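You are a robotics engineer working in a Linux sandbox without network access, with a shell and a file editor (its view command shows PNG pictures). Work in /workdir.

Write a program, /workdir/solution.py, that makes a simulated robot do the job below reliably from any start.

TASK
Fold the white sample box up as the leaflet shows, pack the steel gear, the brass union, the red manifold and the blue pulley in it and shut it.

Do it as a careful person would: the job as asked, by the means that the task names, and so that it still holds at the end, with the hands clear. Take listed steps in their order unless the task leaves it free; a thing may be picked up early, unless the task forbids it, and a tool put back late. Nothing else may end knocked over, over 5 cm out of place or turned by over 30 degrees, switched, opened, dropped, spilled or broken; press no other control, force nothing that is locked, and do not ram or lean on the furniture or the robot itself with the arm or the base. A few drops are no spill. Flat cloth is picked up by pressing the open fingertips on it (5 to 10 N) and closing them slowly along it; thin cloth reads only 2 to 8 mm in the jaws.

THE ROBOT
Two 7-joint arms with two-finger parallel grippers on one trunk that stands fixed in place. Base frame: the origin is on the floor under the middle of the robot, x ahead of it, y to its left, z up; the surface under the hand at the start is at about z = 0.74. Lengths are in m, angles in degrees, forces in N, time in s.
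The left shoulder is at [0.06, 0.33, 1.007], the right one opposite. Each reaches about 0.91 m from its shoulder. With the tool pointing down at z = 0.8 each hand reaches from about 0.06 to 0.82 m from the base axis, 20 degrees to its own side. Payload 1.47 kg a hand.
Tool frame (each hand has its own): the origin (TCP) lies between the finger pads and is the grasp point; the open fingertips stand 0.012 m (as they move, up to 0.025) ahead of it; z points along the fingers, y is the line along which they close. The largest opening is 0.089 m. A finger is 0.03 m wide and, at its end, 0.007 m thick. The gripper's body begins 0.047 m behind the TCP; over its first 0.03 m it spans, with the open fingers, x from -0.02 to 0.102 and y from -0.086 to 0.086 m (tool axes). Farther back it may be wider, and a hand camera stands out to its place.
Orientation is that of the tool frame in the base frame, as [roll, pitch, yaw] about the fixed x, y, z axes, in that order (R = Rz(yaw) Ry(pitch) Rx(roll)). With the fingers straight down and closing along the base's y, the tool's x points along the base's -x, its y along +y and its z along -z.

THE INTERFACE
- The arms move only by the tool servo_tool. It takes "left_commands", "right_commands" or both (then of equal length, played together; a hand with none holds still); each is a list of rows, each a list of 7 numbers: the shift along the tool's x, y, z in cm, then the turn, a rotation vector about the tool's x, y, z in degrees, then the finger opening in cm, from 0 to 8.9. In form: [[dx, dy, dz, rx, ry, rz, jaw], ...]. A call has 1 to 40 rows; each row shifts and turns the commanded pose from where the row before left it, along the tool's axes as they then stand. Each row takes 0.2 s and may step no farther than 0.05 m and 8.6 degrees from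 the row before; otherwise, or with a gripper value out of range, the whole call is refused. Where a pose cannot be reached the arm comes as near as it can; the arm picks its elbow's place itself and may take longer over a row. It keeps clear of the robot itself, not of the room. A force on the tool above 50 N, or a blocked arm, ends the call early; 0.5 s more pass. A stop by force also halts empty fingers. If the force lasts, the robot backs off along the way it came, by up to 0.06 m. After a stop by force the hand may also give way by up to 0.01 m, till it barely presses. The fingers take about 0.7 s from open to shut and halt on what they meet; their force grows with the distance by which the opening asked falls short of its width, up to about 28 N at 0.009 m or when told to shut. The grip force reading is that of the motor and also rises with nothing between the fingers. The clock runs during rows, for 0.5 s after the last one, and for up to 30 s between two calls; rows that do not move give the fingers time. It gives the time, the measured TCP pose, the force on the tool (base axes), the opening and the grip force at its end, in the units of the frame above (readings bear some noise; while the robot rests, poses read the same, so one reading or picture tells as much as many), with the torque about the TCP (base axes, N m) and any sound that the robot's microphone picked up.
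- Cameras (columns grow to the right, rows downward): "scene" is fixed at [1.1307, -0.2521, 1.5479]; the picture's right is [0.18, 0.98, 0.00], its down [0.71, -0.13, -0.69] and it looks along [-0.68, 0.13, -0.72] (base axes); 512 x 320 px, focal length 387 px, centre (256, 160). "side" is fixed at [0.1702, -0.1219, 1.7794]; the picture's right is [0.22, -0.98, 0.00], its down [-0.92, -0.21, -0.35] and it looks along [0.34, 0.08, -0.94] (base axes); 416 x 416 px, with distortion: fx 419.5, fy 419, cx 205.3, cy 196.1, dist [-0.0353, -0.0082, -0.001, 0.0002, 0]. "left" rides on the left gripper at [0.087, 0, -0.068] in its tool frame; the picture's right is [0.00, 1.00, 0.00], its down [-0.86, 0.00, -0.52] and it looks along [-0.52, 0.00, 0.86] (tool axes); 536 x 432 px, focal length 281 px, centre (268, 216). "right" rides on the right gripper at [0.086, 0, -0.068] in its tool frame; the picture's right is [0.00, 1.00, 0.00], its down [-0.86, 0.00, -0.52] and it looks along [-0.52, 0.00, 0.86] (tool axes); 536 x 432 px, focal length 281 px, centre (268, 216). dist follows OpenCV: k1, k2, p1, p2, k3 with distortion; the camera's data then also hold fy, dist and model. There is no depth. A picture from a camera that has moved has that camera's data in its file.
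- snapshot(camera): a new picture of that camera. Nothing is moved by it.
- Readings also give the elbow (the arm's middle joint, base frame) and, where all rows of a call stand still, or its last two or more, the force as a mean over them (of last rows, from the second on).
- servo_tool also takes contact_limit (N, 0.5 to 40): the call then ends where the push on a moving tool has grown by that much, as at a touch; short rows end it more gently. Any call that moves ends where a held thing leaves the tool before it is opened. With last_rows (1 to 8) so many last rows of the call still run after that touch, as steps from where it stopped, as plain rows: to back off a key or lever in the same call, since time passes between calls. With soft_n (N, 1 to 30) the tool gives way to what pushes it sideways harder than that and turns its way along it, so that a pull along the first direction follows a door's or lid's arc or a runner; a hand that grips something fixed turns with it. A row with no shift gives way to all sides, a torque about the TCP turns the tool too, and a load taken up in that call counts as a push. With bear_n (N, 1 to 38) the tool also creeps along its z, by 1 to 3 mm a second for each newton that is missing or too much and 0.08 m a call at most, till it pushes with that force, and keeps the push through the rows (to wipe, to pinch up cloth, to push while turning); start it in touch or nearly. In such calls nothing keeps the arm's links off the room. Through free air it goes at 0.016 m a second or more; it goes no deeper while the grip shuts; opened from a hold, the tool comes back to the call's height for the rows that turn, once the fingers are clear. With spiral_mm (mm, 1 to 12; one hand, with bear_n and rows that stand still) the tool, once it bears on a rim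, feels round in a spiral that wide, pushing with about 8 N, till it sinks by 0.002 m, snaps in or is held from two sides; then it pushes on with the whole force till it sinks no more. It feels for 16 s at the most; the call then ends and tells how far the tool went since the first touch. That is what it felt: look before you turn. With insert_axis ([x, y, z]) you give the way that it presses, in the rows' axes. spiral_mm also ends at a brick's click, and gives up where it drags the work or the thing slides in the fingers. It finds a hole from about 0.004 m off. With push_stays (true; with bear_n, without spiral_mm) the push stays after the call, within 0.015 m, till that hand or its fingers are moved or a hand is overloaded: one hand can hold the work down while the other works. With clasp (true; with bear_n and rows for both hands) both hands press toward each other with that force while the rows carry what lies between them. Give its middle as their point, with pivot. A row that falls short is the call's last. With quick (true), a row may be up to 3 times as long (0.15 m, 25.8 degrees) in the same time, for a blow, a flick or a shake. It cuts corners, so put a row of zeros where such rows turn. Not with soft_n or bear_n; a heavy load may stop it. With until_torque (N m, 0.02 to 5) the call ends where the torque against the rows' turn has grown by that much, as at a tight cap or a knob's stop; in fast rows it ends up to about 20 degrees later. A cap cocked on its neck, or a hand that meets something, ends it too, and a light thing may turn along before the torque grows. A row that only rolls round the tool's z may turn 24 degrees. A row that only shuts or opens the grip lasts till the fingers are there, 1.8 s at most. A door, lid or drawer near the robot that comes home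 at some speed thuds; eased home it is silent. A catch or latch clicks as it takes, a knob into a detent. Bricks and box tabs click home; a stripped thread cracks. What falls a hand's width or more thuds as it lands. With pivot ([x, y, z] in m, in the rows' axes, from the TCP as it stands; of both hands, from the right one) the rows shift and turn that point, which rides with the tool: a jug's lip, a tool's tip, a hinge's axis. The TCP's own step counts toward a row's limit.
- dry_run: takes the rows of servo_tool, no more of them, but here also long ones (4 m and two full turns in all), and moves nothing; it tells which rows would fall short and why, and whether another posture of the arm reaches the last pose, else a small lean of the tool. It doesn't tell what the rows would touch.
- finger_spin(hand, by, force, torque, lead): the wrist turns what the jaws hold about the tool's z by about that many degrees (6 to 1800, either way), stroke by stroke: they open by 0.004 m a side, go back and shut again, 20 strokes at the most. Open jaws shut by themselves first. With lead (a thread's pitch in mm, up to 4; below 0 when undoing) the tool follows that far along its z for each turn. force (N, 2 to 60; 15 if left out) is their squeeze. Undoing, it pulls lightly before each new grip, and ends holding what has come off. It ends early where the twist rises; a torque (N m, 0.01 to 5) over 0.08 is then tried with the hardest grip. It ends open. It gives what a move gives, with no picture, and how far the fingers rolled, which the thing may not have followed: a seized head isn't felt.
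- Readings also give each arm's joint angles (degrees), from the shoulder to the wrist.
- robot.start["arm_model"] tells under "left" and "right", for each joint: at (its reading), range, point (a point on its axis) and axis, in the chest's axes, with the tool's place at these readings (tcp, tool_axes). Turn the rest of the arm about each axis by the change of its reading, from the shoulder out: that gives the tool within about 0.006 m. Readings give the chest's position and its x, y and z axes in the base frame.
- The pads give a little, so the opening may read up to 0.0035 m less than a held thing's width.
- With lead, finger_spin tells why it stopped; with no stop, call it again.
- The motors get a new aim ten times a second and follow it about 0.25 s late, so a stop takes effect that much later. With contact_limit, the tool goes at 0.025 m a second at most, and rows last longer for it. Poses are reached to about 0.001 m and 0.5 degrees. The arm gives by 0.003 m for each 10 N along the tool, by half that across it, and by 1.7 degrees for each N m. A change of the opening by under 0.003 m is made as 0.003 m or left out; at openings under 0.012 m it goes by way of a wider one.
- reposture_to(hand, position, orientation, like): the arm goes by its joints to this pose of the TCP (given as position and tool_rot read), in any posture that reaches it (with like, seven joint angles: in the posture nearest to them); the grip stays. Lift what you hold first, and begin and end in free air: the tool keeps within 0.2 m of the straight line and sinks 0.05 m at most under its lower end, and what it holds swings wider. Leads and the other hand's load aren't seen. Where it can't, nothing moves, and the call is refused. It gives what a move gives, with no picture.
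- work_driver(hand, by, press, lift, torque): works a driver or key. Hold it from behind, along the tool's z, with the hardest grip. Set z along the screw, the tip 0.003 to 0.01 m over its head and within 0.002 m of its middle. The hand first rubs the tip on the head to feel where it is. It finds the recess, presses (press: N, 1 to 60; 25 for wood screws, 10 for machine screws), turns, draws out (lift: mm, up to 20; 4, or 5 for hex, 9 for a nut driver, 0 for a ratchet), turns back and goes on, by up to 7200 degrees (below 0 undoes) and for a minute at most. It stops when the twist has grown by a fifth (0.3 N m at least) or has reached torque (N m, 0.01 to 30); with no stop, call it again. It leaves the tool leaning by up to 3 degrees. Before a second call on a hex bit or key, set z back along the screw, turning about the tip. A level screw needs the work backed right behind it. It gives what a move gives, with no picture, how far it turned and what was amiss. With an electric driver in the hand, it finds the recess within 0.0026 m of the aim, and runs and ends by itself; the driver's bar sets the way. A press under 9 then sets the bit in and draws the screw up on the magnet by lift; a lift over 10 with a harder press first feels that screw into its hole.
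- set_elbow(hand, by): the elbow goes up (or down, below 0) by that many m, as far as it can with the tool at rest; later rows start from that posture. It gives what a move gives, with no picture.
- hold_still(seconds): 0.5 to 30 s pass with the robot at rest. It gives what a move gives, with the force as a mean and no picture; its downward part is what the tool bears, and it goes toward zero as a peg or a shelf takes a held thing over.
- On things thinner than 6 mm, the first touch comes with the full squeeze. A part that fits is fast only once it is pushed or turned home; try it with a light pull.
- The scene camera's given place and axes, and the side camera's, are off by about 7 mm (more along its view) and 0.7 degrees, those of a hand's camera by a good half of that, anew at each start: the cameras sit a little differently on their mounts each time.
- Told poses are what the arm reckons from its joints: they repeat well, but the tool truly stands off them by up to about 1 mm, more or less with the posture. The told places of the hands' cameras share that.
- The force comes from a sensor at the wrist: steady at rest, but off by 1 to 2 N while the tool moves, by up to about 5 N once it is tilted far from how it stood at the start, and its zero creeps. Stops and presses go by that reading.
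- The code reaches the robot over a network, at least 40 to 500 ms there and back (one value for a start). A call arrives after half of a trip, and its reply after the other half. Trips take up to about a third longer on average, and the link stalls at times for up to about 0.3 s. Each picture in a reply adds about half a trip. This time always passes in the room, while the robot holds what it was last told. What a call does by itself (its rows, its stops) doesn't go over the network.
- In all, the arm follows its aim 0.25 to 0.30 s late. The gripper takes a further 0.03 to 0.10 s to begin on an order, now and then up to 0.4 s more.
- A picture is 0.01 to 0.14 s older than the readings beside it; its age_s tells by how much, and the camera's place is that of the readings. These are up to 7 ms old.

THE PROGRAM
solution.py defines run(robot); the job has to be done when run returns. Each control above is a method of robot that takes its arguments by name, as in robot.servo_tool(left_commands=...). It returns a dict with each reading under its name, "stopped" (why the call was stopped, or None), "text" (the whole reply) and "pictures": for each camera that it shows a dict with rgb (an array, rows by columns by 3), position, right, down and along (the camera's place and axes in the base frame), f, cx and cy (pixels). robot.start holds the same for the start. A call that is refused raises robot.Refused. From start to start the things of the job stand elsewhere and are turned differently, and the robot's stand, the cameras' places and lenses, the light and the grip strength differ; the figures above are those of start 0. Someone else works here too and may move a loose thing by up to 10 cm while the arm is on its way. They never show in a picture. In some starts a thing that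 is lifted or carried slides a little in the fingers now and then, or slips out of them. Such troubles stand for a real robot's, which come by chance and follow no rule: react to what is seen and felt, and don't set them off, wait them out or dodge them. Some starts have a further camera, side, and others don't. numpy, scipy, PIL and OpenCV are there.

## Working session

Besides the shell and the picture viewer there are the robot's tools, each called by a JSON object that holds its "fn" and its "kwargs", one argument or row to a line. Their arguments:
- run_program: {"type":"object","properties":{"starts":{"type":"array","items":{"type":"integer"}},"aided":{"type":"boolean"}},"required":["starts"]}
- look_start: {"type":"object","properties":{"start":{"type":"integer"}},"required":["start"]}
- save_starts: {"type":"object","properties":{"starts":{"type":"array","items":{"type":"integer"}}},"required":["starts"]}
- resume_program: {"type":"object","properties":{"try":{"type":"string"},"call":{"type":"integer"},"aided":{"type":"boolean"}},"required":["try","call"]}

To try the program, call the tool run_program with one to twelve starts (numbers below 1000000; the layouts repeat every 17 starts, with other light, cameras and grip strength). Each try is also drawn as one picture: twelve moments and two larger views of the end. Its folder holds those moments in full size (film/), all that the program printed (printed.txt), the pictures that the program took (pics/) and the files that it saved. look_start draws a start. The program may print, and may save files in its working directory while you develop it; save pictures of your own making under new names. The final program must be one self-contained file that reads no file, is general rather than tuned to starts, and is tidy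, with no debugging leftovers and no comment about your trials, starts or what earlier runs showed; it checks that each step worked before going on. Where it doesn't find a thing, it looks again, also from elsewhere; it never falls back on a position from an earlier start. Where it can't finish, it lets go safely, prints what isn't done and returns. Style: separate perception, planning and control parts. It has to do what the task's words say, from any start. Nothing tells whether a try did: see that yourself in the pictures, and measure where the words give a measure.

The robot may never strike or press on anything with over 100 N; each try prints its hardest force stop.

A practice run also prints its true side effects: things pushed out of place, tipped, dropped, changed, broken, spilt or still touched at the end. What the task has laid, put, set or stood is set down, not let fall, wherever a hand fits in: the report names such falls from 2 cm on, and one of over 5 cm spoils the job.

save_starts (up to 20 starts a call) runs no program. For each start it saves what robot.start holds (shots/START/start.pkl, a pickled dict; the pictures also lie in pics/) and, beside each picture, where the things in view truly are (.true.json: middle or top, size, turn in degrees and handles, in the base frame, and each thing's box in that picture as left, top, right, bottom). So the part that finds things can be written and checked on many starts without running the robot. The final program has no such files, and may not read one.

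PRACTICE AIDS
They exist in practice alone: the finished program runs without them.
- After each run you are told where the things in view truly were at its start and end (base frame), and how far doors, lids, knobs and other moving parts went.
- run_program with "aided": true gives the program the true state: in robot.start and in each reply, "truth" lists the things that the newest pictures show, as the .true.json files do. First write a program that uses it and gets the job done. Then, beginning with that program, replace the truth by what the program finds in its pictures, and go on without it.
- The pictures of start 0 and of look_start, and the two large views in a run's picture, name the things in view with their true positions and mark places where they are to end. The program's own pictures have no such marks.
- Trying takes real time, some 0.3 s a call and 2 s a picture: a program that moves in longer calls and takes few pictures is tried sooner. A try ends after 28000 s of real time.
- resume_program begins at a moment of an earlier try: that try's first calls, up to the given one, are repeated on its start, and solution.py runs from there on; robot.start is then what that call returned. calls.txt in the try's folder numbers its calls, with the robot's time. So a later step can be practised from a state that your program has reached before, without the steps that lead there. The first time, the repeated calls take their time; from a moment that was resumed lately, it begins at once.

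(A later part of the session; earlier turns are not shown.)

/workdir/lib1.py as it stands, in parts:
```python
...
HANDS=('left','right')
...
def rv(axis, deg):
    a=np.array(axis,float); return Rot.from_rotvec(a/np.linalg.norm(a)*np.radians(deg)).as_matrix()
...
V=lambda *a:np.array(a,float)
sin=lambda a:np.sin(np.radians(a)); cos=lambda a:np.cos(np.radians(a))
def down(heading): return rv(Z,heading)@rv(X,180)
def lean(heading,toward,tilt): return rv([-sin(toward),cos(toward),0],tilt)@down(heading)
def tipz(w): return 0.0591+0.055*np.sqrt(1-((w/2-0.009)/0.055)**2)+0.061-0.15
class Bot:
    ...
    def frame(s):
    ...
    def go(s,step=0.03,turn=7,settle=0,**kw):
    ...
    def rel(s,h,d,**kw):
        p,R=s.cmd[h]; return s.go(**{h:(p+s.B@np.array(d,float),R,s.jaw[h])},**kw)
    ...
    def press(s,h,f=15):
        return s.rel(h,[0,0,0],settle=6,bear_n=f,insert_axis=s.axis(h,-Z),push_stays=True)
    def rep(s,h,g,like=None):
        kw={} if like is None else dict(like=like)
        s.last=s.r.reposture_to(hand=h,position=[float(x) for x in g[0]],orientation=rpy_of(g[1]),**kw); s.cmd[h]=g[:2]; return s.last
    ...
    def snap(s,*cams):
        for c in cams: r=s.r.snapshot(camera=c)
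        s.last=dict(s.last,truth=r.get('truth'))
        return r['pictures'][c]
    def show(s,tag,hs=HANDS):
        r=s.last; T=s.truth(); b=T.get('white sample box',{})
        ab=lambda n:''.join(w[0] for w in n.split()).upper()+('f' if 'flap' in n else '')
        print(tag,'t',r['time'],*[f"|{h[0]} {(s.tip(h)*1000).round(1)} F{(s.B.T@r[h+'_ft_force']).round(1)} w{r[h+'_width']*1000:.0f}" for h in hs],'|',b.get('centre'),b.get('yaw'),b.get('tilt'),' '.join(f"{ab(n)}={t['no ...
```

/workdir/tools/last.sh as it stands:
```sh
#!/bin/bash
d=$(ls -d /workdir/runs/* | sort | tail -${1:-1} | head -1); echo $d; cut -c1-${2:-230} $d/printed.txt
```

```bash
cd /workdir && cat >> lib1.py <<'EOF'
    def F(s,h): return s.B.T@np.array(s.last[h+'_ft_force'])
    def bear(s,n=3,**want):
        """position-based force setting: want = force on the tool, box frame"""
        for k in range(n):
            g={}
            for h,f in want.items():
                e=s.F(h)-np.array(f,float); p,R=s.cmd[h]
                g[h]=(p+s.B@np.clip(e*V(0.00055,0.00055,0.0004),-0.008,0.008),R,s.jaw[h])
            s.go(**g,settle=1)
EOF
cat > exp.py <<'EOF'
def drag(b,goal,yaw):
    T=b.T; J=0.089
    spots={'right':(V(0,-0.02,0),down(-90)),'left':(V(0,0.24,0),down(90))}
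    b.rep('right',T(spots['right'][0]+[0,-0.2,0.2],spots['right'][1],J),like=[30,0,0,100,0,90,120])
    b.rep('left',T(spots['left'][0]+[0,0,0.2],spots['left'][1],J),like=[-30,0,0,100,0,90,-120])
    b.go(**{h:[T(p+[0,0,0.1],R,J),T(p+[0,0,0.012],R,J)] for h,(p,R) in spots.items()})
    for h in HANDS: b.rel(h,[0,0,-0.02],contact_limit=3); b.show('touch',[h])
    b.bear(n=2,left=(0,0,7),right=(0,0,7)); b.show('bear')
    loc={h:(b.B.T@(b.cmd[h][0]-b.c),b.B.T@b.cmd[h][1]) for h in HANDS}
    path={h:[] for h in HANDS}
    for t in np.linspace(0,1,6)[1:]:
        B=rv(Z,b.yaw+(yaw-b.yaw)*t); c=b.c+(V(*goal,0.74)-b.c)*t
        for h in HANDS: path[h].append((c+B@loc[h][0],B@loc[h][1],J))
    b.go(**path,step=0.006,turn=2); b.show('dragged')
    b.go(**{h:(b.cmd[h][0]+[0,0,0.08],b.cmd[h][1],J) for h in HANDS}); b.frame(); b.show('up')
def side(b,s):
    T=b.T; H=V(s*0.0915,0,0.0015)
    RH=lean(90,90+45*s,25); RF=lean(-90,90-90*s,4); J=0.05; A=(0,-s*J/2,0)
    b.go(left=T([-0.05*s,0.02,0.1],RH),right=T([s*0.152,0,0.1],RF,J,A))
    b.go(left=T([-0.05*s,0.02,0.015],RH),right=T([s*0.152,0,0.008],RF,J,A))
    b.rel('left',[0,0,-0.02],contact_limit=3)
    b.bear(left=(0,0,30)); b.show('press')
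    b.rel('right',[0,0,-0.012],contact_limit=2)
    b.rel('right',[0,0,-0.0003],settle=1)
    b.rel('right',[-0.016*s,0,0],contact_limit=4,step=0.004); b.show('edge')
    e0=b.tip('right',A); hinge=e0-[0.051*s,0,0]; print(e0)
    g=[]
    for a,pre in [(0,0.007),(0,0.011),(5,0.013),(10,0.014),(20,0.015),(30,0.015),(40,0.014),(50,0.012),(60,0.009),(70,0.006)]:
        u=V(s*cos(a),0,sin(a)); n=V(-s*sin(a),0,cos(a))
        g.append(T(hinge+(0.051-pre)*u+0.002*n*min(1,a/15),RF,J,A))
    b.go(right=g,step=0.004); b.show('lifted')
    RF=lean(-90,90-90*s,10); J=0.03; A=(0,-s*J/2,0)
    def tip(a,r=0.04):
        u=V(s*cos(a),0,sin(a)); n=V(-s*sin(a),0,cos(a))
        return H+r*u-0.0015*n
    b.go(right=[T(tip(a),RF,J,A) for a in (75,90,100,110,120,130,139)],settle=1); b.show('over')
    b.last=b.r.hold_still(seconds=10)
    b.go(right=[T(tip(a),RF,J,A) for a in (130,115,100,85)]+[T(tip(80)+[0,0,0.04],RF,J,A)]); b.show('free')
    b.rel('left',[0,0,0.08]); b.frame()
def run(robot):
    b=Bot(robot)
    drag(b,(0.475,0.03),0)
    side(b,1); side(b,-1)
    b.snap('scene','right')
EOF
cat lib1.py exp.py > solution.py
```

```text
(no output)
```

{"fn": "run_program", "kwargs": {
  "starts": [0],
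  "aided": true
}}

```text
start 0: the program crashed; ended at 3 s after 2 calls; force stops 0; side effects: none; picture: runs/015_start0/film.png
truly, at the start (base frame, m): white sample box middle [0.447, 0.0, 0.741], turned -10.0 degrees; steel gear middle [0.616, -0.354, 0.748], turned -10.0 degrees; white sample box inside top [0.447, 0.002, 0.743], turned -10.0 degrees; brass union middle [0.467, -0.336, 0.751], turned -12.0 degrees; red manifold middle [0.684, -0.426, 0.749], turned 4.0 degrees; blue pulley middle [0.608, -0.245, 0.749], turned -15.0 degrees; white sample box back wall middle [0.467, 0.121, 0.741], turned to -0.0 degrees (shut 90.0, open 0.0); white sample box right side middle [0.562, -0.02, 0.741], turned to 0.0 degrees (shut 90.0, open 0.0); white sample box left side middle [0.331, 0.02, 0.741], turned to 0.0 degrees (shut 90.0, open 0.0); white sample box front wall middle [0.426, -0.12, 0.741], turned to -0.0 degrees (shut 90.0, open 0.0); white sample box right back ear middle [0.583, 0.1, 0.741], turned to 0.0 degrees (shut 90.0, open 0.0); white sample box left back ear middle [0.352, 0.14, 0.741], turned to 0.0 degrees (shut 90.0, open 0.0); white sample box wall top middle [0.421, -0.149, 0.741], turned to -0.0 degrees (shut 90.0, open 0.0); white sample box right front ear middle [0.541, -0.14, 0.741], turned to -0.0 degrees (shut 90.0, open 0.0); white sample box left front ear middle [0.311, -0.1, 0.741], turned to -0.0 degrees (shut 90.0, open 0.0); white sample box inner wall middle [0.416, -0.177, 0.741], turned to -0.0 degrees (shut 90.0, open 0.0)
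truly, at the end (base frame, m): white sample box middle [0.447, 0.0, 0.741], turned -10.0 degrees; steel gear middle [0.616, -0.354, 0.748], turned -10.0 degrees; white sample box inside top [0.447, 0.002, 0.743], turned -10.0 degrees; brass union middle [0.467, -0.336, 0.751], turned -12.0 degrees; red manifold middle [0.684, -0.426, 0.749], turned 4.0 degrees; blue pulley middle [0.608, -0.245, 0.749], turned -15.0 degrees; white sample box inner wall middle [0.416, -0.177, 0.741], turned to -0.0 degrees (shut 90.0, open 0.0); white sample box wall top middle [0.421, -0.149, 0.741], turned to -0.0 degrees (shut 90.0, open 0.0); white sample box front wall middle [0.426, -0.12, 0.741], turned to -0.0 degrees (shut 90.0, open 0.0); white sample box left front ear middle [0.311, -0.1, 0.741], turned to -0.0 degrees (shut 90.0, open 0.0); white sample box right front ear middle [0.541, -0.14, 0.741], turned to -0.0 degrees (shut 90.0, open 0.0); white sample box back wall middle [0.467, 0.121, 0.741], turned to -0.0 degrees (shut 90.0, open 0.0); white sample box right side middle [0.562, -0.02, 0.741], turned to 0.0 degrees (shut 90.0, open 0.0); white sample box left side middle [0.331, 0.02, 0.741], turned to 0.0 degrees (shut 90.0, open 0.0); white sample box right back ear middle [0.583, 0.1, 0.741], turned to 0.0 degrees (shut 90.0, open 0.0); white sample box left back ear middle [0.352, 0.14, 0.741], turned to 0.0 degrees (shut 90.0, open 0.0)
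truly, parts that move: white sample box back wall turns from 90 (shut) to 0 (open) degrees: -0 at the start, -0 to -0 on the way, -0 at the end; white sample box right side turns from 90 (shut) to 0 (open) degrees: 0 at the start, 0 to 0 on the way, 0 at the end; white sample box left side turns from 90 (shut) to 0 (open) degrees: 0 at the start, 0 to 0 on the way, 0 at the end; white sample box front wall turns from 90 (shut) to 0 (open) degrees: -0 at the start, -0 to -0 on the way, -0 at the end; white sample box right back ear turns from 90 (shut) to 0 (open) degrees: 0 at the start, 0 to 0 on the way, 0 at the end; white sample box left back ear turns from 90 (shut) to 0 (open) degrees: 0 at the start, 0 to 0 on the way, 0 at the end; white sample box wall top turns from 90 (shut) to 0 (open) degrees: -0 at the start, -0 to -0 on the way, -0 at the end; white sample box right front ear turns from 90 (shut) to 0 (open) degrees: -0 at the start, -0 to -0 on the way, -0 at the end
Traceback (most recent call last):
  File "solution.py", line 132, in run
    drag(b,(0.475,0.03),0)
    ~~~~^^^^^^^^^^^^^^^^^^
  File "solution.py", line 95, in drag
    b.rep('left',T(spots['left'][0]+[0,0,0.2],spots['left'][1],J),like=[-30,0,0,100,0,90,-120])
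    ~~~~~^^^^^^^^^^^^^^^^^^^^^^^^^^^^^^^^^^^^^^^^^^^^^^^^^^^^^^^^^^^^^^^^^^^^^^^^^^^^^^^^^^^^^^
  File "solution.py", line 71, in rep
    s.last=s.r.reposture_to(hand=h,position=[float(x) for x in g[0]],orientation=rpy_of(g[1]),**kw); s.cmd[h]=g[:2]; return s.last
           ~~~~~~~~~~~~~~~~^^^^^^^^^^^^^^^^^^^^^^^^^^^^^^^^^^^^^^^^^^^^^^^^^^^^^^^^^^^^^^^^^^^^^^^^
Refused: it found no way there; nothing moved
```

```bash
cd /workdir && sed -i 's/like=\[-30,0,0,100,0,90,-120\]/like=[10,0,0,100,0,90,100]/' exp.py && cat lib1.py exp.py > solution.py
```

```text
(no output)
```

{"fn": "run_program", "kwargs": {
  "starts": [0],
  "aided": true
}}

```text
start 0: the program ran to its end; ended at 86 s after 39 calls; force stops 2, the hardest at 73 N; side effects: none; picture: runs/016_start0/film.png
truly, at the start (base frame, m): white sample box middle [0.447, 0.0, 0.741], turned -10.0 degrees; steel gear middle [0.616, -0.354, 0.748], turned -10.0 degrees; white sample box inside top [0.447, 0.002, 0.743], turned -10.0 degrees; brass union middle [0.467, -0.336, 0.751], turned -12.0 degrees; red manifold middle [0.684, -0.426, 0.749], turned 4.0 degrees; blue pulley middle [0.608, -0.245, 0.749], turned -15.0 degrees; white sample box back wall middle [0.467, 0.121, 0.741], turned to -0.0 degrees (shut 90.0, open 0.0); white sample box right side middle [0.562, -0.02, 0.741], turned to 0.0 degrees (shut 90.0, open 0.0); white sample box left side middle [0.331, 0.02, 0.741], turned to 0.0 degrees (shut 90.0, open 0.0); white sample box front wall middle [0.426, -0.12, 0.741], turned to -0.0 degrees (shut 90.0, open 0.0); white sample box right back ear middle [0.583, 0.1, 0.741], turned to 0.0 degrees (shut 90.0, open 0.0); white sample box left back ear middle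 [0.352, 0.14, 0.741], turned to 0.0 degrees (shut 90.0, open 0.0); white sample box wall top middle [0.421, -0.149, 0.741], turned to -0.0 degrees (shut 90.0, open 0.0); white sample box right front ear middle [0.541, -0.14, 0.741], turned to -0.0 degrees (shut 90.0, open 0.0); white sample box left front ear middle [0.311, -0.1, 0.741], turned to -0.0 degrees (shut 90.0, open 0.0); white sample box inner wall middle [0.416, -0.177, 0.741], turned to -0.0 degrees (shut 90.0, open 0.0)
truly, at the end (base frame, m): white sample box middle [0.455, 0.026, 0.742], turned -5.0 degrees; steel gear middle [0.616, -0.354, 0.748], turned -10.0 degrees; white sample box inside top [0.455, 0.028, 0.743], turned -5.0 degrees; brass union middle [0.467, -0.336, 0.751], turned -12.0 degrees; red manifold middle [0.684, -0.426, 0.749], turned 4.0 degrees; blue pulley middle [0.608, -0.245, 0.749], turned -15.0 degrees; white sample box left side middle [0.338, 0.036, 0.742], turned to 1.1 degrees (shut 90.0, open 0.0); white sample box back wall middle [0.466, 0.148, 0.742], turned to -0.0 degrees (shut 90.0, open 0.0); white sample box left back ear middle [0.349, 0.157, 0.742], turned to 0.0 degrees (shut 90.0, open 0.0); white sample box front wall middle [0.445, -0.096, 0.742], turned to 0.0 degrees (shut 90.0, open 0.0); white sample box right side middle [0.572, 0.016, 0.742], turned to 0.0 degrees (shut 90.0, open 0.0); white sample box left front ear middle [0.328, -0.086, 0.742], turned to -0.0 degrees (shut 90.0, open 0.0); white sample box wall top middle [0.442, -0.125, 0.742], turned to -0.0 degrees (shut 90.0, open 0.0); white sample box right front ear middle [0.561, -0.106, 0.742], turned to 0.0 degrees (shut 90.0, open 0.0); white sample box inner wall middle [0.44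, -0.153, 0.742], turned to -0.0 degrees (shut 90.0, open 0.0); white sample box right back ear middle [0.582, 0.137, 0.742], turned to 0.0 degrees (shut 90.0, open 0.0)
truly, parts that move: white sample box back wall turns from 90 (shut) to 0 (open) degrees: -0 at the start, -0 to -0 on the way, -0 at the end; white sample box right side turns from 90 (shut) to 0 (open) degrees: 0 at the start, 0 to 0 on the way, 0 at the end; white sample box left side turns from 90 (shut) to 0 (open) degrees: 0 at the start, 0 to 1.1 on the way, 1.1 at the end; white sample box front wall turns from 90 (shut) to 0 (open) degrees: -0 at the start, -0 to -0 on the way, 0 at the end; white sample box right back ear turns from 90 (shut) to 0 (open) degrees: 0 at the start, 0 to 0 on the way, 0 at the end; white sample box left back ear turns from 90 (shut) to 0 (open) degrees: 0 at the start, 0 to 0 on the way, 0 at the end; white sample box wall top turns from 90 (shut) to 0 (open) degrees: -0 at the start, -0 to -0 on the way, -0 at the end; white sample box right front ear turns from 90 (shut) to 0 (open) degrees: -0 at the start, -0 to -0 on the way, 0 at the end
 [  0.9 239.6   3.3] F[-0.2 -0.1  0.4] w89 | [0.447, 0.0, 0.742] -10.0 0  STOP stopped in row 1 (left hand): the force on the tool changed by as much
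touch t 13.6 |r [  0.2 -19.9   2.7] F[0.5 0.1 0.7] w89 | [0.447, 0.001, 0.741] -10.0 0  STOP stopped in row 1 (right hand): the force on the tool changed by as muc
bear t 15.9 |l [  0.2 239.6   3.3] F[-0.3  0.   5.3] w89 |r [  0.3 -19.9   2.7] F[ 0.5 -0.1  5.2] w89 | [0.447, 0.001, 0.741] -10.0 0  
dragged t 18.6 |l [-18.2 269.4   3.3] F[ 1.2 -2.   4.9] w89 |r [24.7 13.3  2.6] F[-1.9 -1.8  6.5] w89 | [0.469, 0.026, 0.741] -3.0 0  
up t 20.0 |l [ -8.2 244.1  80.8] F[ 0.  -0.1 -0.2] w89 |r [  6.6 -17.   80. ] F[ 0.2  0.  -0.5] w89 | [0.469, 0.026, 0.742] -3.0 0  
press t 28.6 |l [-51.4  21.    7.3] F[-2.1  1.8 28.9] w0 |r [126.4  -0.5  10.7] F[-0.1 -0.   0. ] w50 | [0.47, 0.025, 0.741] -3.0 0  
edge t 32.8 |l [-52.3  21.4   8.7] F[-0.9 -0.   1.7] w0 |r [116.6  -1.3   1.7] F[-0.4 -0.4  1. ] w50 | [0.467, 0.026, 0.741] -4.0 0  STOP stopped in row 4 (right hand): the force on the tool changed by as muc
[ 0.1416 -0.0014  0.0001]
lifted t 37.5 |l [-52.3  21.7   8.8] F[-0.3  1.1  1.6] w0 |r [80.2 -0.4 44.3] F[ 0.1  0.1 -0.2] w50 | [0.455, 0.026, 0.741] -5.0 0 LS=1 
over t 40.1 |l [-52.2  21.4   8.8] F[-0.5  0.3  1.6] w0 |r [49.   0.1 31.1] F[-0.2 -0.  -0.1] w30 | [0.455, 0.026, 0.741] -5.0 0 LS=1 
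free t 52.7 |l [-52.2  21.4   8.7] F[0.1 0.2 1.4] w0 |r [86.6  0.6 82.3] F[-0.2  0.3 -0.4] w30 | [0.455, 0.026, 0.741] -5.0 0 LS=1 
press t 62.5 |l [-28.    0.8  47.5] F[-4.5  0.4 14.3] w0 |r [ 16.8 -26.8  61.9] F[  4.3  -0.5 -14.4] w48 | [0.455, 0.026, 0.742] -5.0 0 LS=1 
edge t 66.6 |l [-31.3   2.9  38.7] F[-0.1  0.1  0.4] w0 |r [ 32.3 -23.3  56.8] F[-0.1 -0.  -0.1] w50 | [0.455, 0.026, 0.742] -5.0 0 LS=1 
[ 0.0076 -0.0201  0.0595]
lifted t 71.5 |l [-31.3   2.9  38.8] F[ 0.2  0.  -0.2] w0 |r [ 70.4 -18.  106.5] F[ 0.1 -0.1 -0.2] w50 | [0.455, 0.026, 0.742] -5.0 0 LS=1 
over t 72.9 |l [-49.5   5.1  26.9] F[-31.    5.6 -10.4] w0 |r [ 19.7 -14.7  87.4] F[31.3 -5.1 10.2] w40 | [0.455, 0.026, 0.742] -5.0 0 LS=1  right hand out of reach, approached as far as the arm can: row 3 (row 3: the arm would meet the other arm; short by 0.01 m and 0.0 degrees)
free t 84.5 |l [-48.5   5.7  26.8] F[-28.5   5.8 -12.1] w0 |r [ 15.8 -14.   88.7] F[28.4 -5.7 11.7] w26 | [0.455, 0.026, 0.742] -5.0 0 LS=1  right hand out of reach, approached as far as the arm can: row 1 (row 1: the arm would meet the other arm; short by 0.003 m and 0.0 degrees)
```

```bash
cd /workdir && cat > steps1.py <<'EOF'
def drag(b,goal,yaw):
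    T=b.T; J=0.089
    spots={'right':(V(0,-0.02,0),down(-90)),'left':(V(0,0.24,0),down(90))}
    b.rep('right',T(spots['right'][0]+[0,-0.2,0.2],spots['right'][1],J),like=[30,0,0,100,0,90,120])
    b.rep('left',T(spots['left'][0]+[0,0,0.2],spots['left'][1],J),like=[10,0,0,100,0,90,100])
    b.go(**{h:[T(p+[0,0,0.1],R,J),T(p+[0,0,0.012],R,J)] for h,(p,R) in spots.items()})
    for h in HANDS: b.rel(h,[0,0,-0.02],contact_limit=3)
    b.bear(n=2,left=(0,0,9),right=(0,0,9))
    loc={h:(b.B.T@(b.cmd[h][0]-b.c),b.B.T@b.cmd[h][1]) for h in HANDS}
    path={h:[] for h in HANDS}
    for t in np.linspace(0,1.15,6)[1:]:
        B=rv(Z,b.yaw+(yaw-b.yaw)*t); c=b.c+(V(*goal,0.74)-b.c)*t
        for h in HANDS: path[h].append((c+B@loc[h][0],B@loc[h][1],J))
    b.go(**path,step=0.006,turn=2)
    b.go(**{h:(b.cmd[h][0]+[0,0,0.08],b.cmd[h][1],J) for h in HANDS}); b.frame(); b.show('dragged')
def hold(b,h,f=30):
    b.rel(h,[0,0,-0.02],contact_limit=3)
    b.bear(**{h:(0,0,f)})
    b.press(h,f)
def side(b,s):
    T=b.T; H=V(s*0.0915,0,0.0015)
    RH=lean(90,90+45*s,25); RF=lean(-90,90-90*s,4); J=0.05; A=(0,-s*J/2,0)
    b.go(left=T([-0.05*s,0.14,0.1],RH),right=T([s*0.152,-0.14,0.1],RF,J,A))
    b.go(left=T([-0.05*s,0.02,0.1],RH),right=T([s*0.152,0,0.1],RF,J,A))
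    b.go(left=T([-0.05*s,0.02,0.015],RH),right=T([s*0.152,0,0.008],RF,J,A))
    hold(b,'left'); b.show('press')
    b.rel('right',[0,0,-0.012],contact_limit=2)
    b.rel('right',[0,0,-0.0003],settle=1)
    b.rel('right',[-0.016*s,0,0],contact_limit=4,step=0.004); b.show('edge')
    e0=b.tip('right',A); hinge=e0-[0.051*s,0,0]; print(e0)
    g=[]
    for a,pre in [(0,0.007),(0,0.011),(5,0.013),(10,0.014),(20,0.015),(30,0.015),(40,0.014),(50,0.012),(60,0.009),(70,0.006)]:
        u=V(s*cos(a),0,sin(a)); n=V(-s*sin(a),0,cos(a))
        g.append(T(hinge+(0.051-pre)*u+0.002*n*min(1,a/15),RF,J,A))
    b.go(right=g,step=0.004); b.show('lifted')
    RF=lean(-90,90-90*s,10); J=0.03; A=(0,-s*J/2,0)
    def tip(a,r=0.04):
        u=V(s*cos(a),0,sin(a)); n=V(-s*sin(a),0,cos(a))
        return H+r*u-0.0015*n
    b.go(right=[T(tip(a),RF,J,A) for a in (75,90,100,110,120,130,139)],settle=1); b.show('over')
    b.last=b.r.hold_still(seconds=10)
    b.go(right=[T(tip(a),RF,J,A) for a in (130,115,100,85)]+[T(tip(80)+[0,0,0.04],RF,J,A)]); b.show('free')
    b.go(left=T([-0.05*s,0.02,0.1],RH),right=T([s*0.09,0,0.1],RF,J,A))
    b.go(left=T([-0.05*s,0.14,0.1],RH),right=T([s*0.09,-0.14,0.1],RF,J,A)); b.frame()
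EOF
cat > exp.py <<'EOF'
def run(robot):
    b=Bot(robot)
    drag(b,(0.475,0.03),0)
    side(b,1); side(b,-1)
    b.snap('scene','right')
EOF
cat lib1.py steps1.py exp.py > solution.py
```

```text
(no output)
```

{"fn": "run_program", "kwargs": {
  "starts": [0],
  "aided": true
}}

```text
start 0: the program ran to its end; ended at 102 s after 45 calls; force stops 0; side effects: none; picture: runs/017_start0/film.png
truly, at the start (base frame, m): white sample box middle [0.447, 0.0, 0.741], turned -10.0 degrees; steel gear middle [0.616, -0.354, 0.748], turned -10.0 degrees; white sample box inside top [0.447, 0.002, 0.743], turned -10.0 degrees; brass union middle [0.467, -0.336, 0.751], turned -12.0 degrees; red manifold middle [0.684, -0.426, 0.749], turned 4.0 degrees; blue pulley middle [0.608, -0.245, 0.749], turned -15.0 degrees; white sample box back wall middle [0.467, 0.121, 0.741], turned to -0.0 degrees (shut 90.0, open 0.0); white sample box right side middle [0.562, -0.02, 0.741], turned to 0.0 degrees (shut 90.0, open 0.0); white sample box left side middle [0.331, 0.02, 0.741], turned to 0.0 degrees (shut 90.0, open 0.0); white sample box front wall middle [0.426, -0.12, 0.741], turned to -0.0 degrees (shut 90.0, open 0.0); white sample box right back ear middle [0.583, 0.1, 0.741], turned to 0.0 degrees (shut 90.0, open 0.0); white sample box left back ear middle [0.352, 0.14, 0.741], turned to 0.0 degrees (shut 90.0, open 0.0); white sample box wall top middle [0.421, -0.149, 0.741], turned to -0.0 degrees (shut 90.0, open 0.0); white sample box right front ear middle [0.541, -0.14, 0.741], turned to -0.0 degrees (shut 90.0, open 0.0); white sample box left front ear middle [0.311, -0.1, 0.741], turned to -0.0 degrees (shut 90.0, open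 0.0); white sample box inner wall middle [0.416, -0.177, 0.741], turned to -0.0 degrees (shut 90.0, open 0.0)
truly, at the end (base frame, m): white sample box middle [0.467, 0.032, 0.742], turned -3.0 degrees; steel gear middle [0.616, -0.354, 0.748], turned -10.0 degrees; white sample box inside top [0.467, 0.033, 0.743], turned -3.0 degrees; brass union middle [0.467, -0.336, 0.751], turned -12.0 degrees; red manifold middle [0.684, -0.426, 0.749], turned 4.0 degrees; blue pulley middle [0.608, -0.245, 0.749], turned -15.0 degrees; white sample box right back ear middle [0.59, 0.146, 0.749], turned to 0.0 degrees (shut 90.0, open 0.0); white sample box back wall middle [0.475, 0.154, 0.742], turned to -0.0 degrees (shut 90.0, open 0.0); white sample box left front ear middle [0.343, -0.083, 0.742], turned to 0.0 degrees (shut 90.0, open 0.0); white sample box wall top middle [0.458, -0.119, 0.742], turned to -0.0 degrees (shut 90.0, open 0.0); white sample box front wall middle [0.46, -0.09, 0.742], turned to 0.0 degrees (shut 90.0, open 0.0); white sample box lid middle [0.482, 0.271, 0.741], turned to 0.0 degrees (shut 90.0, open 0.0); white sample box right lid wing middle [0.589, 0.267, 0.742], turned to 0.0 degrees (shut 90.0, open 0.0); white sample box inner wall middle [0.456, -0.148, 0.742], turned to -0.0 degrees (shut 90.0, open 0.0); white sample box right side middle [0.583, 0.025, 0.749], turned to 17.4 degrees (shut 90.0, open 0.0); white sample box left side middle [0.35, 0.039, 0.742], turned to 0.1 degrees (shut 90.0, open 0.0)
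truly, parts that move: white sample box back wall turns from 90 (shut) to 0 (open) degrees: -0 at the start, -0 to -0 on the way, -0 at the end; white sample box right side turns from 90 (shut) to 0 (open) degrees: 0 at the start, 0 to 17.4 on the way, 17.4 at the end; white sample box left side turns from 90 (shut) to 0 (open) degrees: 0 at the start, 0 to 0.1 on the way, 0.1 at the end; white sample box front wall turns from 90 (shut) to 0 (open) degrees: -0 at the start, -0 to -0 on the way, 0 at the end; white sample box right back ear turns from 90 (shut) to 0 (open) degrees: 0 at the start, 0 to 0 on the way, 0 at the end; white sample box left back ear turns from 90 (shut) to 0 (open) degrees: 0 at the start, 0 to 0.1 on the way, 0 at the end; white sample box wall top turns from 90 (shut) to 0 (open) degrees: -0 at the start, -0 to -0 on the way, -0 at the end; white sample box right front ear turns from 90 (shut) to 0 (open) degrees: -0 at the start, -0 to -0 on the way, 0 at the end
dragged t 20.1 |l [ -9.2 244.1  79.1] F[-0.   0.2 -0.4] w89 |r [  6.7 -16.1  78.6] F[ 0.2  0.2 -0.1] w89 | [0.473, 0.029, 0.742] -2.0 0  
press t 32.3 |l [-50.8  20.1   7.2] F[-1.7  2.  30.9] w0 |r [125.8  -0.6  10.6] F[-0.1 -0.  -0.3] w50 | [0.473, 0.029, 0.741] -2.0 0  
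edge t 36.6 |l [-50.8  20.    7.2] F[-1.4  1.7 30.9] w0 |r [117.   -0.8   1.7] F[ 1.9  0.7 -0.5] w51 | [0.473, 0.029, 0.741] -2.0 0  STOP stopped in row 5 (right hand): the force on the tool changed by as muc
[ 0.1419 -0.0008 -0.    ]
lifted t 41.4 |l [-52.5  19.4   7.4] F[-5.6  1.  30.5] w0 |r [79.3 -0.7 44.6] F[-0.   0.1 -0.3] w50 | [0.471, 0.028, 0.741] -3.0 0 RS=17 
over t 43.7 |l [-52.4  19.4   7.4] F[-4.4  1.  29.9] w0 |r [47.5  0.  31.4] F[0.1 0.  0. ] w30 | [0.471, 0.027, 0.741] -3.0 0 RS=17 
free t 56.5 |l [-52.   19.3   7.4] F[-4.1  0.8 30.1] w0 |r [85.5 -0.1 83.1] F[-0.2  0.2 -0.1] w30 | [0.471, 0.027, 0.741] -3.0 0 RS=17 
press t 73.5 |l [47.2 21.1  7.3] F[-3.4  1.3 30.4] w0 |r [-126.5    0.5   10.5] F[ 0.1  0.1 -0.3] w51 | [0.47, 0.03, 0.741] -3.0 0 RS=17 
edge t 77.2 |l [47.3 21.1  7.3] F[-3.6  1.4 30.2] w0 |r [-126.8    0.1    1.9] F[-0.1  0.2  0.2] w51 | [0.47, 0.03, 0.741] -3.0 0 RS=17 STOP stopped in row 2 (right hand): the force on the tool changed by as muc
[-0.1517  0.0001  0.0002]
lifted t 82.9 |l [47.5 21.   7.3] F[-2.9  1.3 29.7] w0 |r [-89.    0.7  43.9] F[ 0.1  0.  -0.3] w51 | [0.47, 0.03, 0.741] -3.0 0 RS=17 
over t 85.2 |l [47.6 21.   7.3] F[-3.3  1.4 30.2] w0 |r [-47.1   0.4  30.3] F[ 0.2  0.1 -0.4] w30 | [0.471, 0.03, 0.741] -3.0 0 RS=17 
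free t 97.8 |l [47.9 20.9  7.3] F[-2.6  0.9 30. ] w0 |r [-85.4   0.2  81.9] F[ 0.  -0.3 -0.3] w30 | [0.471, 0.03, 0.741] -3.0 0 RS=17
```

```bash
cd /workdir && python3 - <<'EOF'
s=open('steps1.py').read()
s=s[:s.index('def side(b,s):')]
s+='''
def az(o): return np.degrees(np.arctan2(o[1],o[0]))
def pad(heading,o,tilt,J):
    """orientation leaning toward o, and the inner face of the finger on the o side"""
    R=lean(heading,az(o),tilt); return R,J,(0,np.sign(R[:,1]@o)*J/2,0)
def pry(b,h,heading,H,o,L,push=17,angles=(0,0,10,22,36,50,62),J=0.05,gap=0.009):
    T=b.T; G=pad(heading,o,3,J); A=G[2]
    p=H+o*(L+gap); p[2]=0.008
    b.go(**{h:T(p,*G)})
    b.rel(h,[0,0,-0.012],contact_limit=2)
    z=b.tip(h,A)[2]; H=V(H[0],H[1],z)
    b.go(**{h:T(H+o*(L-0.004),*G)},step=0.004,settle=1); b.show('  edge',[h])
    pre=0.004
    for a in angles:
        t=b.tip(h,A)-H; t-=np.cross(o,Z)*(t@np.cross(o,Z)); along=b.F(h)@t/np.linalg.norm(t)
        if a>15 and along<3: print('slipped'); break
        pre+=np.clip((push-along)*0.0007,-0.003,0.008)
        b.go(**{h:T(H+(L-pre)*(o*cos(a)+Z*sin(a)),*G)},step=0.004,settle=1); b.show('  pry %d pre %.1f along %.1f'%(a,pre*1000,along),[h])
    p=b.tip(h,A)
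    b.go(**{h:[T(p+[0,0,0.012],*G),T(p+[0,0,0.02]+0.01*o,*G)]})
def side(b,s):
    T=b.T; H=V(s*0.0915,0,0.0015); o=V(s,0,0); L=0.051
    RH=lean(90,90+45*s,25); G=pad(-90,o,3,0.05)
    b.go(left=T([-0.05*s,0.14,0.1],RH),right=T([s*0.152,-0.14,0.1],*G))
    b.go(left=T([-0.05*s,0.02,0.1],RH),right=T([s*0.152,0,0.1],*G))
    b.go(left=T([-0.05*s,0.02,0.015],RH),right=T([s*0.152,0,0.008],*G))
    hold(b,'left',34); b.show('press')
    pry(b,'right',-90,H,o,L); b.show('pried')
    G=pad(-90,o,12,0.03)
    def tip(a,r=0.04):
        u=o*cos(a)+Z*sin(a); n=-o*sin(a)+Z*cos(a)
        if a<80: return H+L*u-0.0015*n+0.010*G[0][:,2]
        return H+r*u-0.0015*n
    b.go(right=[T([s*0.155,0,0.06],*G),T([s*0.155,0,0.004],*G)]); b.show('behind')
    b.go(right=[T(tip(a)-0.003*o,*G) for a in (15,25,35,50,65)]+[T(tip(a),*G) for a in (80,90,100,110,120,130,139)],settle=1,step=0.01); b.show('over')
    b.last=b.r.hold_still(seconds=10)
    b.go(right=[T(tip(a),*G) for a in (130,115,100,85)]+[T(tip(80)+[0,0,0.04],*G)]); b.show('free')
    b.go(left=T([-0.05*s,0.02,0.1],RH),right=T([s*0.09,0,0.1],*G))
    b.go(left=T([-0.05*s,0.14,0.1],RH),right=T([s*0.09,-0.14,0.1],*G)); b.frame()
'''
open('steps1.py','w').write(s)
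EOF
cat lib1.py steps1.py exp.py > solution.py
```

```text
(no output)
```

{"fn": "run_program", "kwargs": {
  "starts": [0],
  "aided": true
}}

```text
start 0: the program ran to its end; ended at 114 s after 57 calls; force stops 0; side effects: none; picture: runs/018_start0/film.png
truly, at the start (base frame, m): white sample box middle [0.447, 0.0, 0.741], turned -10.0 degrees; steel gear middle [0.616, -0.354, 0.748], turned -10.0 degrees; white sample box inside top [0.447, 0.002, 0.743], turned -10.0 degrees; brass union middle [0.467, -0.336, 0.751], turned -12.0 degrees; red manifold middle [0.684, -0.426, 0.749], turned 4.0 degrees; blue pulley middle [0.608, -0.245, 0.749], turned -15.0 degrees; white sample box back wall middle [0.467, 0.121, 0.741], turned to -0.0 degrees (shut 90.0, open 0.0); white sample box right side middle [0.562, -0.02, 0.741], turned to 0.0 degrees (shut 90.0, open 0.0); white sample box left side middle [0.331, 0.02, 0.741], turned to 0.0 degrees (shut 90.0, open 0.0); white sample box front wall middle [0.426, -0.12, 0.741], turned to -0.0 degrees (shut 90.0, open 0.0); white sample box right back ear middle [0.583, 0.1, 0.741], turned to 0.0 degrees (shut 90.0, open 0.0); white sample box left back ear middle [0.352, 0.14, 0.741], turned to 0.0 degrees (shut 90.0, open 0.0); white sample box wall top middle [0.421, -0.149, 0.741], turned to -0.0 degrees (shut 90.0, open 0.0); white sample box right front ear middle [0.541, -0.14, 0.741], turned to -0.0 degrees (shut 90.0, open 0.0); white sample box left front ear middle [0.311, -0.1, 0.741], turned to -0.0 degrees (shut 90.0, open 0.0); white sample box inner wall middle [0.416, -0.177, 0.741], turned to -0.0 degrees (shut 90.0, open 0.0)
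truly, at the end (base frame, m): white sample box middle [0.462, 0.031, 0.742], turned -2.0 degrees; steel gear middle [0.616, -0.354, 0.748], turned -10.0 degrees; white sample box inside top [0.462, 0.033, 0.743], turned -2.0 degrees; brass union middle [0.467, -0.336, 0.751], turned -12.0 degrees; red manifold middle [0.684, -0.426, 0.749], turned 4.0 degrees; blue pulley middle [0.608, -0.245, 0.749], turned -15.0 degrees; white sample box right back ear middle [0.57, 0.149, 0.764], turned to 0.0 degrees (shut 90.0, open 0.0); white sample box back wall middle [0.467, 0.154, 0.742], turned to 0.0 degrees (shut 90.0, open 0.0); white sample box left front ear middle [0.34, -0.086, 0.742], turned to 0.0 degrees (shut 90.0, open 0.0); white sample box right lid wing middle [0.579, 0.269, 0.742], turned to 0.0 degrees (shut 90.0, open 0.0); white sample box lid middle [0.472, 0.271, 0.742], turned to -0.0 degrees (shut 90.0, open 0.0); white sample box wall top middle [0.456, -0.12, 0.742], turned to -0.0 degrees (shut 90.0, open 0.0); white sample box front wall middle [0.457, -0.091, 0.742], turned to 0.0 degrees (shut 90.0, open 0.0); white sample box inner wall middle [0.455, -0.148, 0.742], turned to -0.0 degrees (shut 90.0, open 0.0); white sample box right side middle [0.565, 0.027, 0.764], turned to 63.2 degrees (shut 90.0, open 0.0); white sample box left side middle [0.345, 0.036, 0.742], turned to 0.0 degrees (shut 90.0, open 0.0)
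truly, parts that move: white sample box back wall turns from 90 (shut) to 0 (open) degrees: -0 at the start, -0 to -0 on the way, 0 at the end; white sample box right side turns from 90 (shut) to 0 (open) degrees: 0 at the start, 0 to 131.2 on the way, 63.2 at the end; white sample box left side turns from 90 (shut) to 0 (open) degrees: 0 at the start, 0 to 3.2 on the way, 0 at the end; white sample box front wall turns from 90 (shut) to 0 (open) degrees: -0 at the start, -0 to 0.1 on the way, 0 at the end; white sample box right back ear turns from 90 (shut) to 0 (open) degrees: 0 at the start, 0 to 0 on the way, 0 at the end; white sample box left back ear turns from 90 (shut) to 0 (open) degrees: 0 at the start, 0 to 0.1 on the way, 0.1 at the end; white sample box wall top turns from 90 (shut) to 0 (open) degrees: -0 at the start, -0 to -0 on the way, -0 at the end; white sample box right front ear turns from 90 (shut) to 0 (open) degrees: -0 at the start, -0 to -0 on the way, 0 at the end
re 15.4 along 12.2 t 38.6 |r [113.8  -3.1   5.8] F[15.2  0.4 -0.4] w53 | [0.471, 0.027, 0.741] -3.0 0 RS=5 
  pry 10 pre 16.7 along 15.1 t 40.0 |r [112.   -3.9  11.2] F[15.5  0.2 -0.9] w53 | [0.471, 0.027, 0.741] -3.0 0 RS=12 
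  pry 22 pre 18.2 along 14.9 t 41.9 |r [109.3  -4.3  19.3] F[14.6 -1.2  0.8] w53 | [0.47, 0.027, 0.741] -3.0 0 RS=21 
  pry 36 pre 20.5 along 13.7 t 43.4 |r [104.7  -4.2  27.5] F[15.6 -1.4  3.4] w53 | [0.47, 0.027, 0.741] -3.0 0 RS=31 
  pry 50 pre 22.1 along 14.7 t 44.7 |r [99.5 -3.9 33.9] F[15.4 -2.3  7. ] w54 | [0.47, 0.027, 0.741] -3.0 0 RS=41 
  pry 62 pre 23.0 along 15.8 t 46.1 |r [94.6 -3.9 38.4] F[15.1 -3.3  9.8] w54 | [0.47, 0.027, 0.741] -3.0 0 RS=48 
pried t 47.2 |l [-51.5  18.9   7.3] F[-6.   1.6 34.9] w0 |r [104.   -4.9  58.8] F[-0.1  0.3 -0.2] w50 | [0.47, 0.027, 0.741] -3.0 0 RS=20 
behind t 48.7 |l [-51.5  18.9   7.3] F[-6.2  1.2 34.7] w0 |r [140.    0.1   7.6] F[0.1 0.3 1.4] w30 | [0.47, 0.027, 0.741] -3.0 0 RS=14 
over t 52.7 |l [-51.4  18.8   7.3] F[-6.   1.1 34.5] w0 |r [49.   0.3 35.2] F[ 2.9 -0.   2.7] w30 | [0.47, 0.027, 0.741] -3.0 0 RS=130 
free t 65.5 |l [-51.1  18.8   7.4] F[-5.8  1.  34.4] w0 |r [84.5 -0.3 83.8] F[-0.2 -0.  -0.2] w30 | [0.47, 0.027, 0.741] -3.0 0 RS=78 
press t 81.0 |l [57.5 22.5  7.3] F[-3.4  1.2 34.5] w0 |r [-127.6   -0.3    8.9] F[ 0.1  0.1 -0.2] w50 | [0.466, 0.029, 0.741] -3.0 0 RS=63 
  edge t 85.1 |r [-118.3    0.7    1.2] F[-8.  -1.   2.4] w52 | [0.466, 0.029, 0.741] -3.0 0 RS=63 
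  pry 0 pre 10.3 along 7.9 t 86.4 |r [-116.2    0.5    1.1] F[-13.3  -1.7   4.4] w53 | [0.468, 0.029, 0.741] -3.0 0 RS=63 
  pry 0 pre 12.9 along 13.3 t 87.5 |r [-114.1    0.8    1.2] F[-14.6  -2.1   4.9] w53 | [0.47, 0.029, 0.741] -3.0 0 RS=63 
  pry 10 pre 14.6 along 14.6 t 89.2 |r [-113.4   -0.3    3.8] F[-2.2  0.1 -0.8] w50 | [0.472, 0.029, 0.741] -2.0 0 LS=3 RS=63 STOP stopped in row 3 (right hand): the held thing left the tool; the comma
slipped
pried t 90.3 |l [61.9 23.1  7.4] F[ 3.   0.7 32.7] w0 |r [-121.7   -0.9   24.2] F[-0.1 -0.1 -0.3] w50 | [0.471, 0.029, 0.741] -2.0 0 LS=1 RS=63 
behind t 92.7 |l [61.8 23.1  7.4] F[ 2.4  0.7 33. ] w0 |r [-137.9   -0.2    5.9] F[ 0.3  0.1 -0.2] w30 | [0.471, 0.029, 0.741] -2.0 0 LS=1 RS=63 
over t 96.6 |l [61.8 23.1  7.4] F[ 2.8  0.6 33.1] w0 |r [-45.9  -0.4  31.7] F[ 0.2  0.1 -0.3] w30 | [0.471, 0.029, 0.741] -2.0 0 RS=63 
free t 109.3 |l [61.6 23.1  7.4] F[ 2.3  0.5 33. ] w0 |r [-83.7  -0.8  83.1] F[ 0.4  0.1 -0.3] w30 | [0.471, 0.029, 0.741] -2.0 0 RS=63
```

```bash
cd /workdir && tools/last.sh | head -16
```

```text
/workdir/runs/018_start0
dragged t 20.0 |l [ -8.2 245.5  79.1] F[ 0.2  0.1 -0.1] w89 |r [  6.3 -15.2  78.3] F[ 0.   0.  -0.3] w89 | [0.472, 0.029, 0.741] -2.0 0  
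press t 32.0 |l [-49.3  19.4   7.3] F[-2.5  1.4 32.8] w0 |r [126.7  -0.5  10. ] F[-0.   0.1 -0.1] w50 | [0.473, 0.028, 0.741] -2.0 0  
  edge t 36.1 |r [117.   -0.7   2.8] F[ 4.9  0.8 -0.7] w51 | [0.473, 0.028, 0.741] -2.0 0 RS=2 
  pry 0 pre 12.0 along 4.8 t 37.5 |r [114.5  -2.5   5.4] F[12.3  1.3 -0.1] w52 | [0.472, 0.028, 0.741] -2.0 0 RS=5 
  pry 0 pre 15.4 along 12.2 t 38.6 |r [113.8  -3.1   5.8] F[15.2  0.4 -0.4] w53 | [0.471, 0.027, 0.741] -3.0 0 RS=5 
  pry 10 pre 16.7 along 15.1 t 40.0 |r [112.   -3.9  11.2] F[15.5  0.2 -0.9] w53 | [0.471, 0.027, 0.741] -3.0 0 RS=12 
  pry 22 pre 18.2 along 14.9 t 41.9 |r [109.3  -4.3  19.3] F[14.6 -1.2  0.8] w53 | [0.47, 0.027, 0.741] -3.0 0 RS=21 
  pry 36 pre 20.5 along 13.7 t 43.4 |r [104.7  -4.2  27.5] F[15.6 -1.4  3.4] w53 | [0.47, 0.027, 0.741] -3.0 0 RS=31 
  pry 50 pre 22.1 along 14.7 t 44.7 |r [99.5 -3.9 33.9] F[15.4 -2.3  7. ] w54 | [0.47, 0.027, 0.741] -3.0 0 RS=41 
  pry 62 pre 23.0 along 15.8 t 46.1 |r [94.6 -3.9 38.4] F[15.1 -3.3  9.8] w54 | [0.47, 0.027, 0.741] -3.0 0 RS=48 
pried t 47.2 |l [-51.5  18.9   7.3] F[-6.   1.6 34.9] w0 |r [104.   -4.9  58.8] F[-0.1  0.3 -0.2] w50 | [0.47, 0.027, 0.741] -3.0 0 RS=20 
behind t 48.7 |l [-51.5  18.9   7.3] F[-6.2  1.2 34.7] w0 |r [140.    0.1   7.6] F[0.1 0.3 1.4] w30 | [0.47, 0.027, 0.741] -3.0 0 RS=14 
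over t 52.7 |l [-51.4  18.8   7.3] F[-6.   1.1 34.5] w0 |r [49.   0.3 35.2] F[ 2.9 -0.   2.7] w30 | [0.47, 0.027, 0.741] -3.0 0 RS=130 
free t 65.5 |l [-51.1  18.8   7.4] F[-5.8  1.  34.4] w0 |r [84.5 -0.3 83.8] F[-0.2 -0.  -0.2] w30 | [0.47, 0.027, 0.741] -3.0 0 RS=78 
press t 81.0 |l [57.5 22.5  7.3] F[-3.4  1.2 34.5] w0 |r [-127.6   -0.3    8.9] F[ 0.1  0.1 -0.2] w50 | [0.466, 0.029, 0.741] -3.0 0 RS=63 
```

```bash
cd /workdir && python3 - <<'EOF'
s=open('steps1.py').read()
a=s.index('def hold(b,h'); 
s=s[:a]+'''
def hold(b,h,f=34,bias=(0,0,0)):
    b.rel(h,[0,0,-0.02],contact_limit=3)
    b.bear(n=2,**{h:(0,0,f)})
    b.bear(n=2,**{h:V(0,0,f)-bias})
    b.press(h,f)
def az(o): return np.degrees(np.arctan2(o[1],o[0]))
def pad(heading,o,tilt,J):
    """orientation leaning toward o, and the inner face of the finger on the o side"""
    R=lean(heading,az(o),tilt); return R,J,(0,np.sign(R[:,1]@o)*J/2,0)
def pry(b,h,heading,H,o,L,push=17,angles=(8,18,32,46,58),J=0.05,gap=0.009):
    T=b.T; G=pad(heading,o,3,J); A=G[2]
    p=H+o*(L+gap); p[2]=0.008
    b.go(**{h:T(p,*G)})
    b.rel(h,[0,0,-0.012],contact_limit=2)
    z=b.tip(h,A)[2]; H=V(H[0],H[1],z)
    b.go(**{h:T(H+o*(L-0.004),*G)},step=0.004,settle=1); b.show('  edge',[h])
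    for k in range(4):
        f=b.F(h); e=push-f@o
        if abs(e)<1.5: break
        b.rel(h,-o*np.clip(e*0.0008,-0.003,0.007)+Z*np.clip(f[2]+0.5,-2,5)*0.0004,step=0.004,settle=1); b.show('  load',[h])
    t0=b.tip(h,A); H=H+o*((t0-H)@o-L)+np.cross(o,Z)*((t0-H)@np.cross(o,Z))
    p,R=b.cmd[h]; c0=b.B.T@(p+R@(V(*A)+[0,0,tipz(J)])-b.c)
    pre=L-(c0-H)@o; rest=c0-H-o*((c0-H)@o)
    for a in angles:
        b.go(**{h:T(H+rest+(L-pre)*(o*cos(a)+Z*sin(a)),*G)},step=0.004,settle=1)
        t=b.tip(h,A)-H; t-=np.cross(o,Z)*(t@np.cross(o,Z)); along=b.F(h)@t/np.linalg.norm(t)
        b.show('  pry %d pre %.1f along %.1f'%(a,pre*1000,along),[h])
        if along<3: print('slipped'); break
        pre+=np.clip((push-along)*0.0007,-0.003,0.008)
    p=b.tip(h,A)
    b.go(**{h:[T(p+[0,0,0.012],*G),T(p+[0,0,0.02]+0.01*o,*G)]})
def side(b,s):
    T=b.T; H=V(s*0.0915,0,0.0015); o=V(s,0,0); L=0.051
    RH=lean(90,90+20*s,25); G=pad(-90,o,3,0.05); hx=-0.03*s
    b.go(left=T([hx,0.14,0.1],RH),right=T([s*0.152,-0.14,0.1],*G))
    b.go(left=T([hx,0.03,0.1],RH),right=T([s*0.152,0.02,0.1],*G))
    b.go(left=T([hx,0.03,0.015],RH),right=T([s*0.152,0.02,0.008],*G))
    hold(b,'left',34,7*o); b.show('press')
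    pry(b,'right',-90,H+[0,0.02,0],o,L); b.show('pried')
    G=pad(-90,o,12,0.025); H=H+[0,-0.03,0]
    def tip(a,r=0.04):
        u=o*cos(a)+Z*sin(a); n=-o*sin(a)+Z*cos(a)
        if a<80: return H+L*u-0.0015*n+0.010*G[0][:,2]
        return H+r*u-0.0015*n
    b.go(right=[T([s*0.165,H[1],0.06],*G),T([s*0.165,H[1],0.035],*G),T([s*0.152,H[1],0.003],*G)]); b.show('behind')
    b.go(right=[T(tip(a)-0.003*o,*G) for a in (15,25,35,50,65)]+[T(tip(a),*G) for a in (80,90,100,110,120,130,141)],settle=1,step=0.01); b.show('over')
    b.last=b.r.hold_still(seconds=10)
    b.go(right=[T(tip(a),*G) for a in (130,115,100,85)]+[T(tip(80)+[0,0,0.04],*G)]); b.show('free')
    b.go(left=T([hx,0.03,0.1],RH),right=T([s*0.09,H[1],0.1],*G))
    b.go(left=T([hx,0.14,0.1],RH),right=T([s*0.09,-0.14,0.1],*G)); b.frame(); b.show('away')
'''
open('steps1.py','w').write(s)
EOF
cat lib1.py steps1.py exp.py > solution.py
```

```text
(no output)
```

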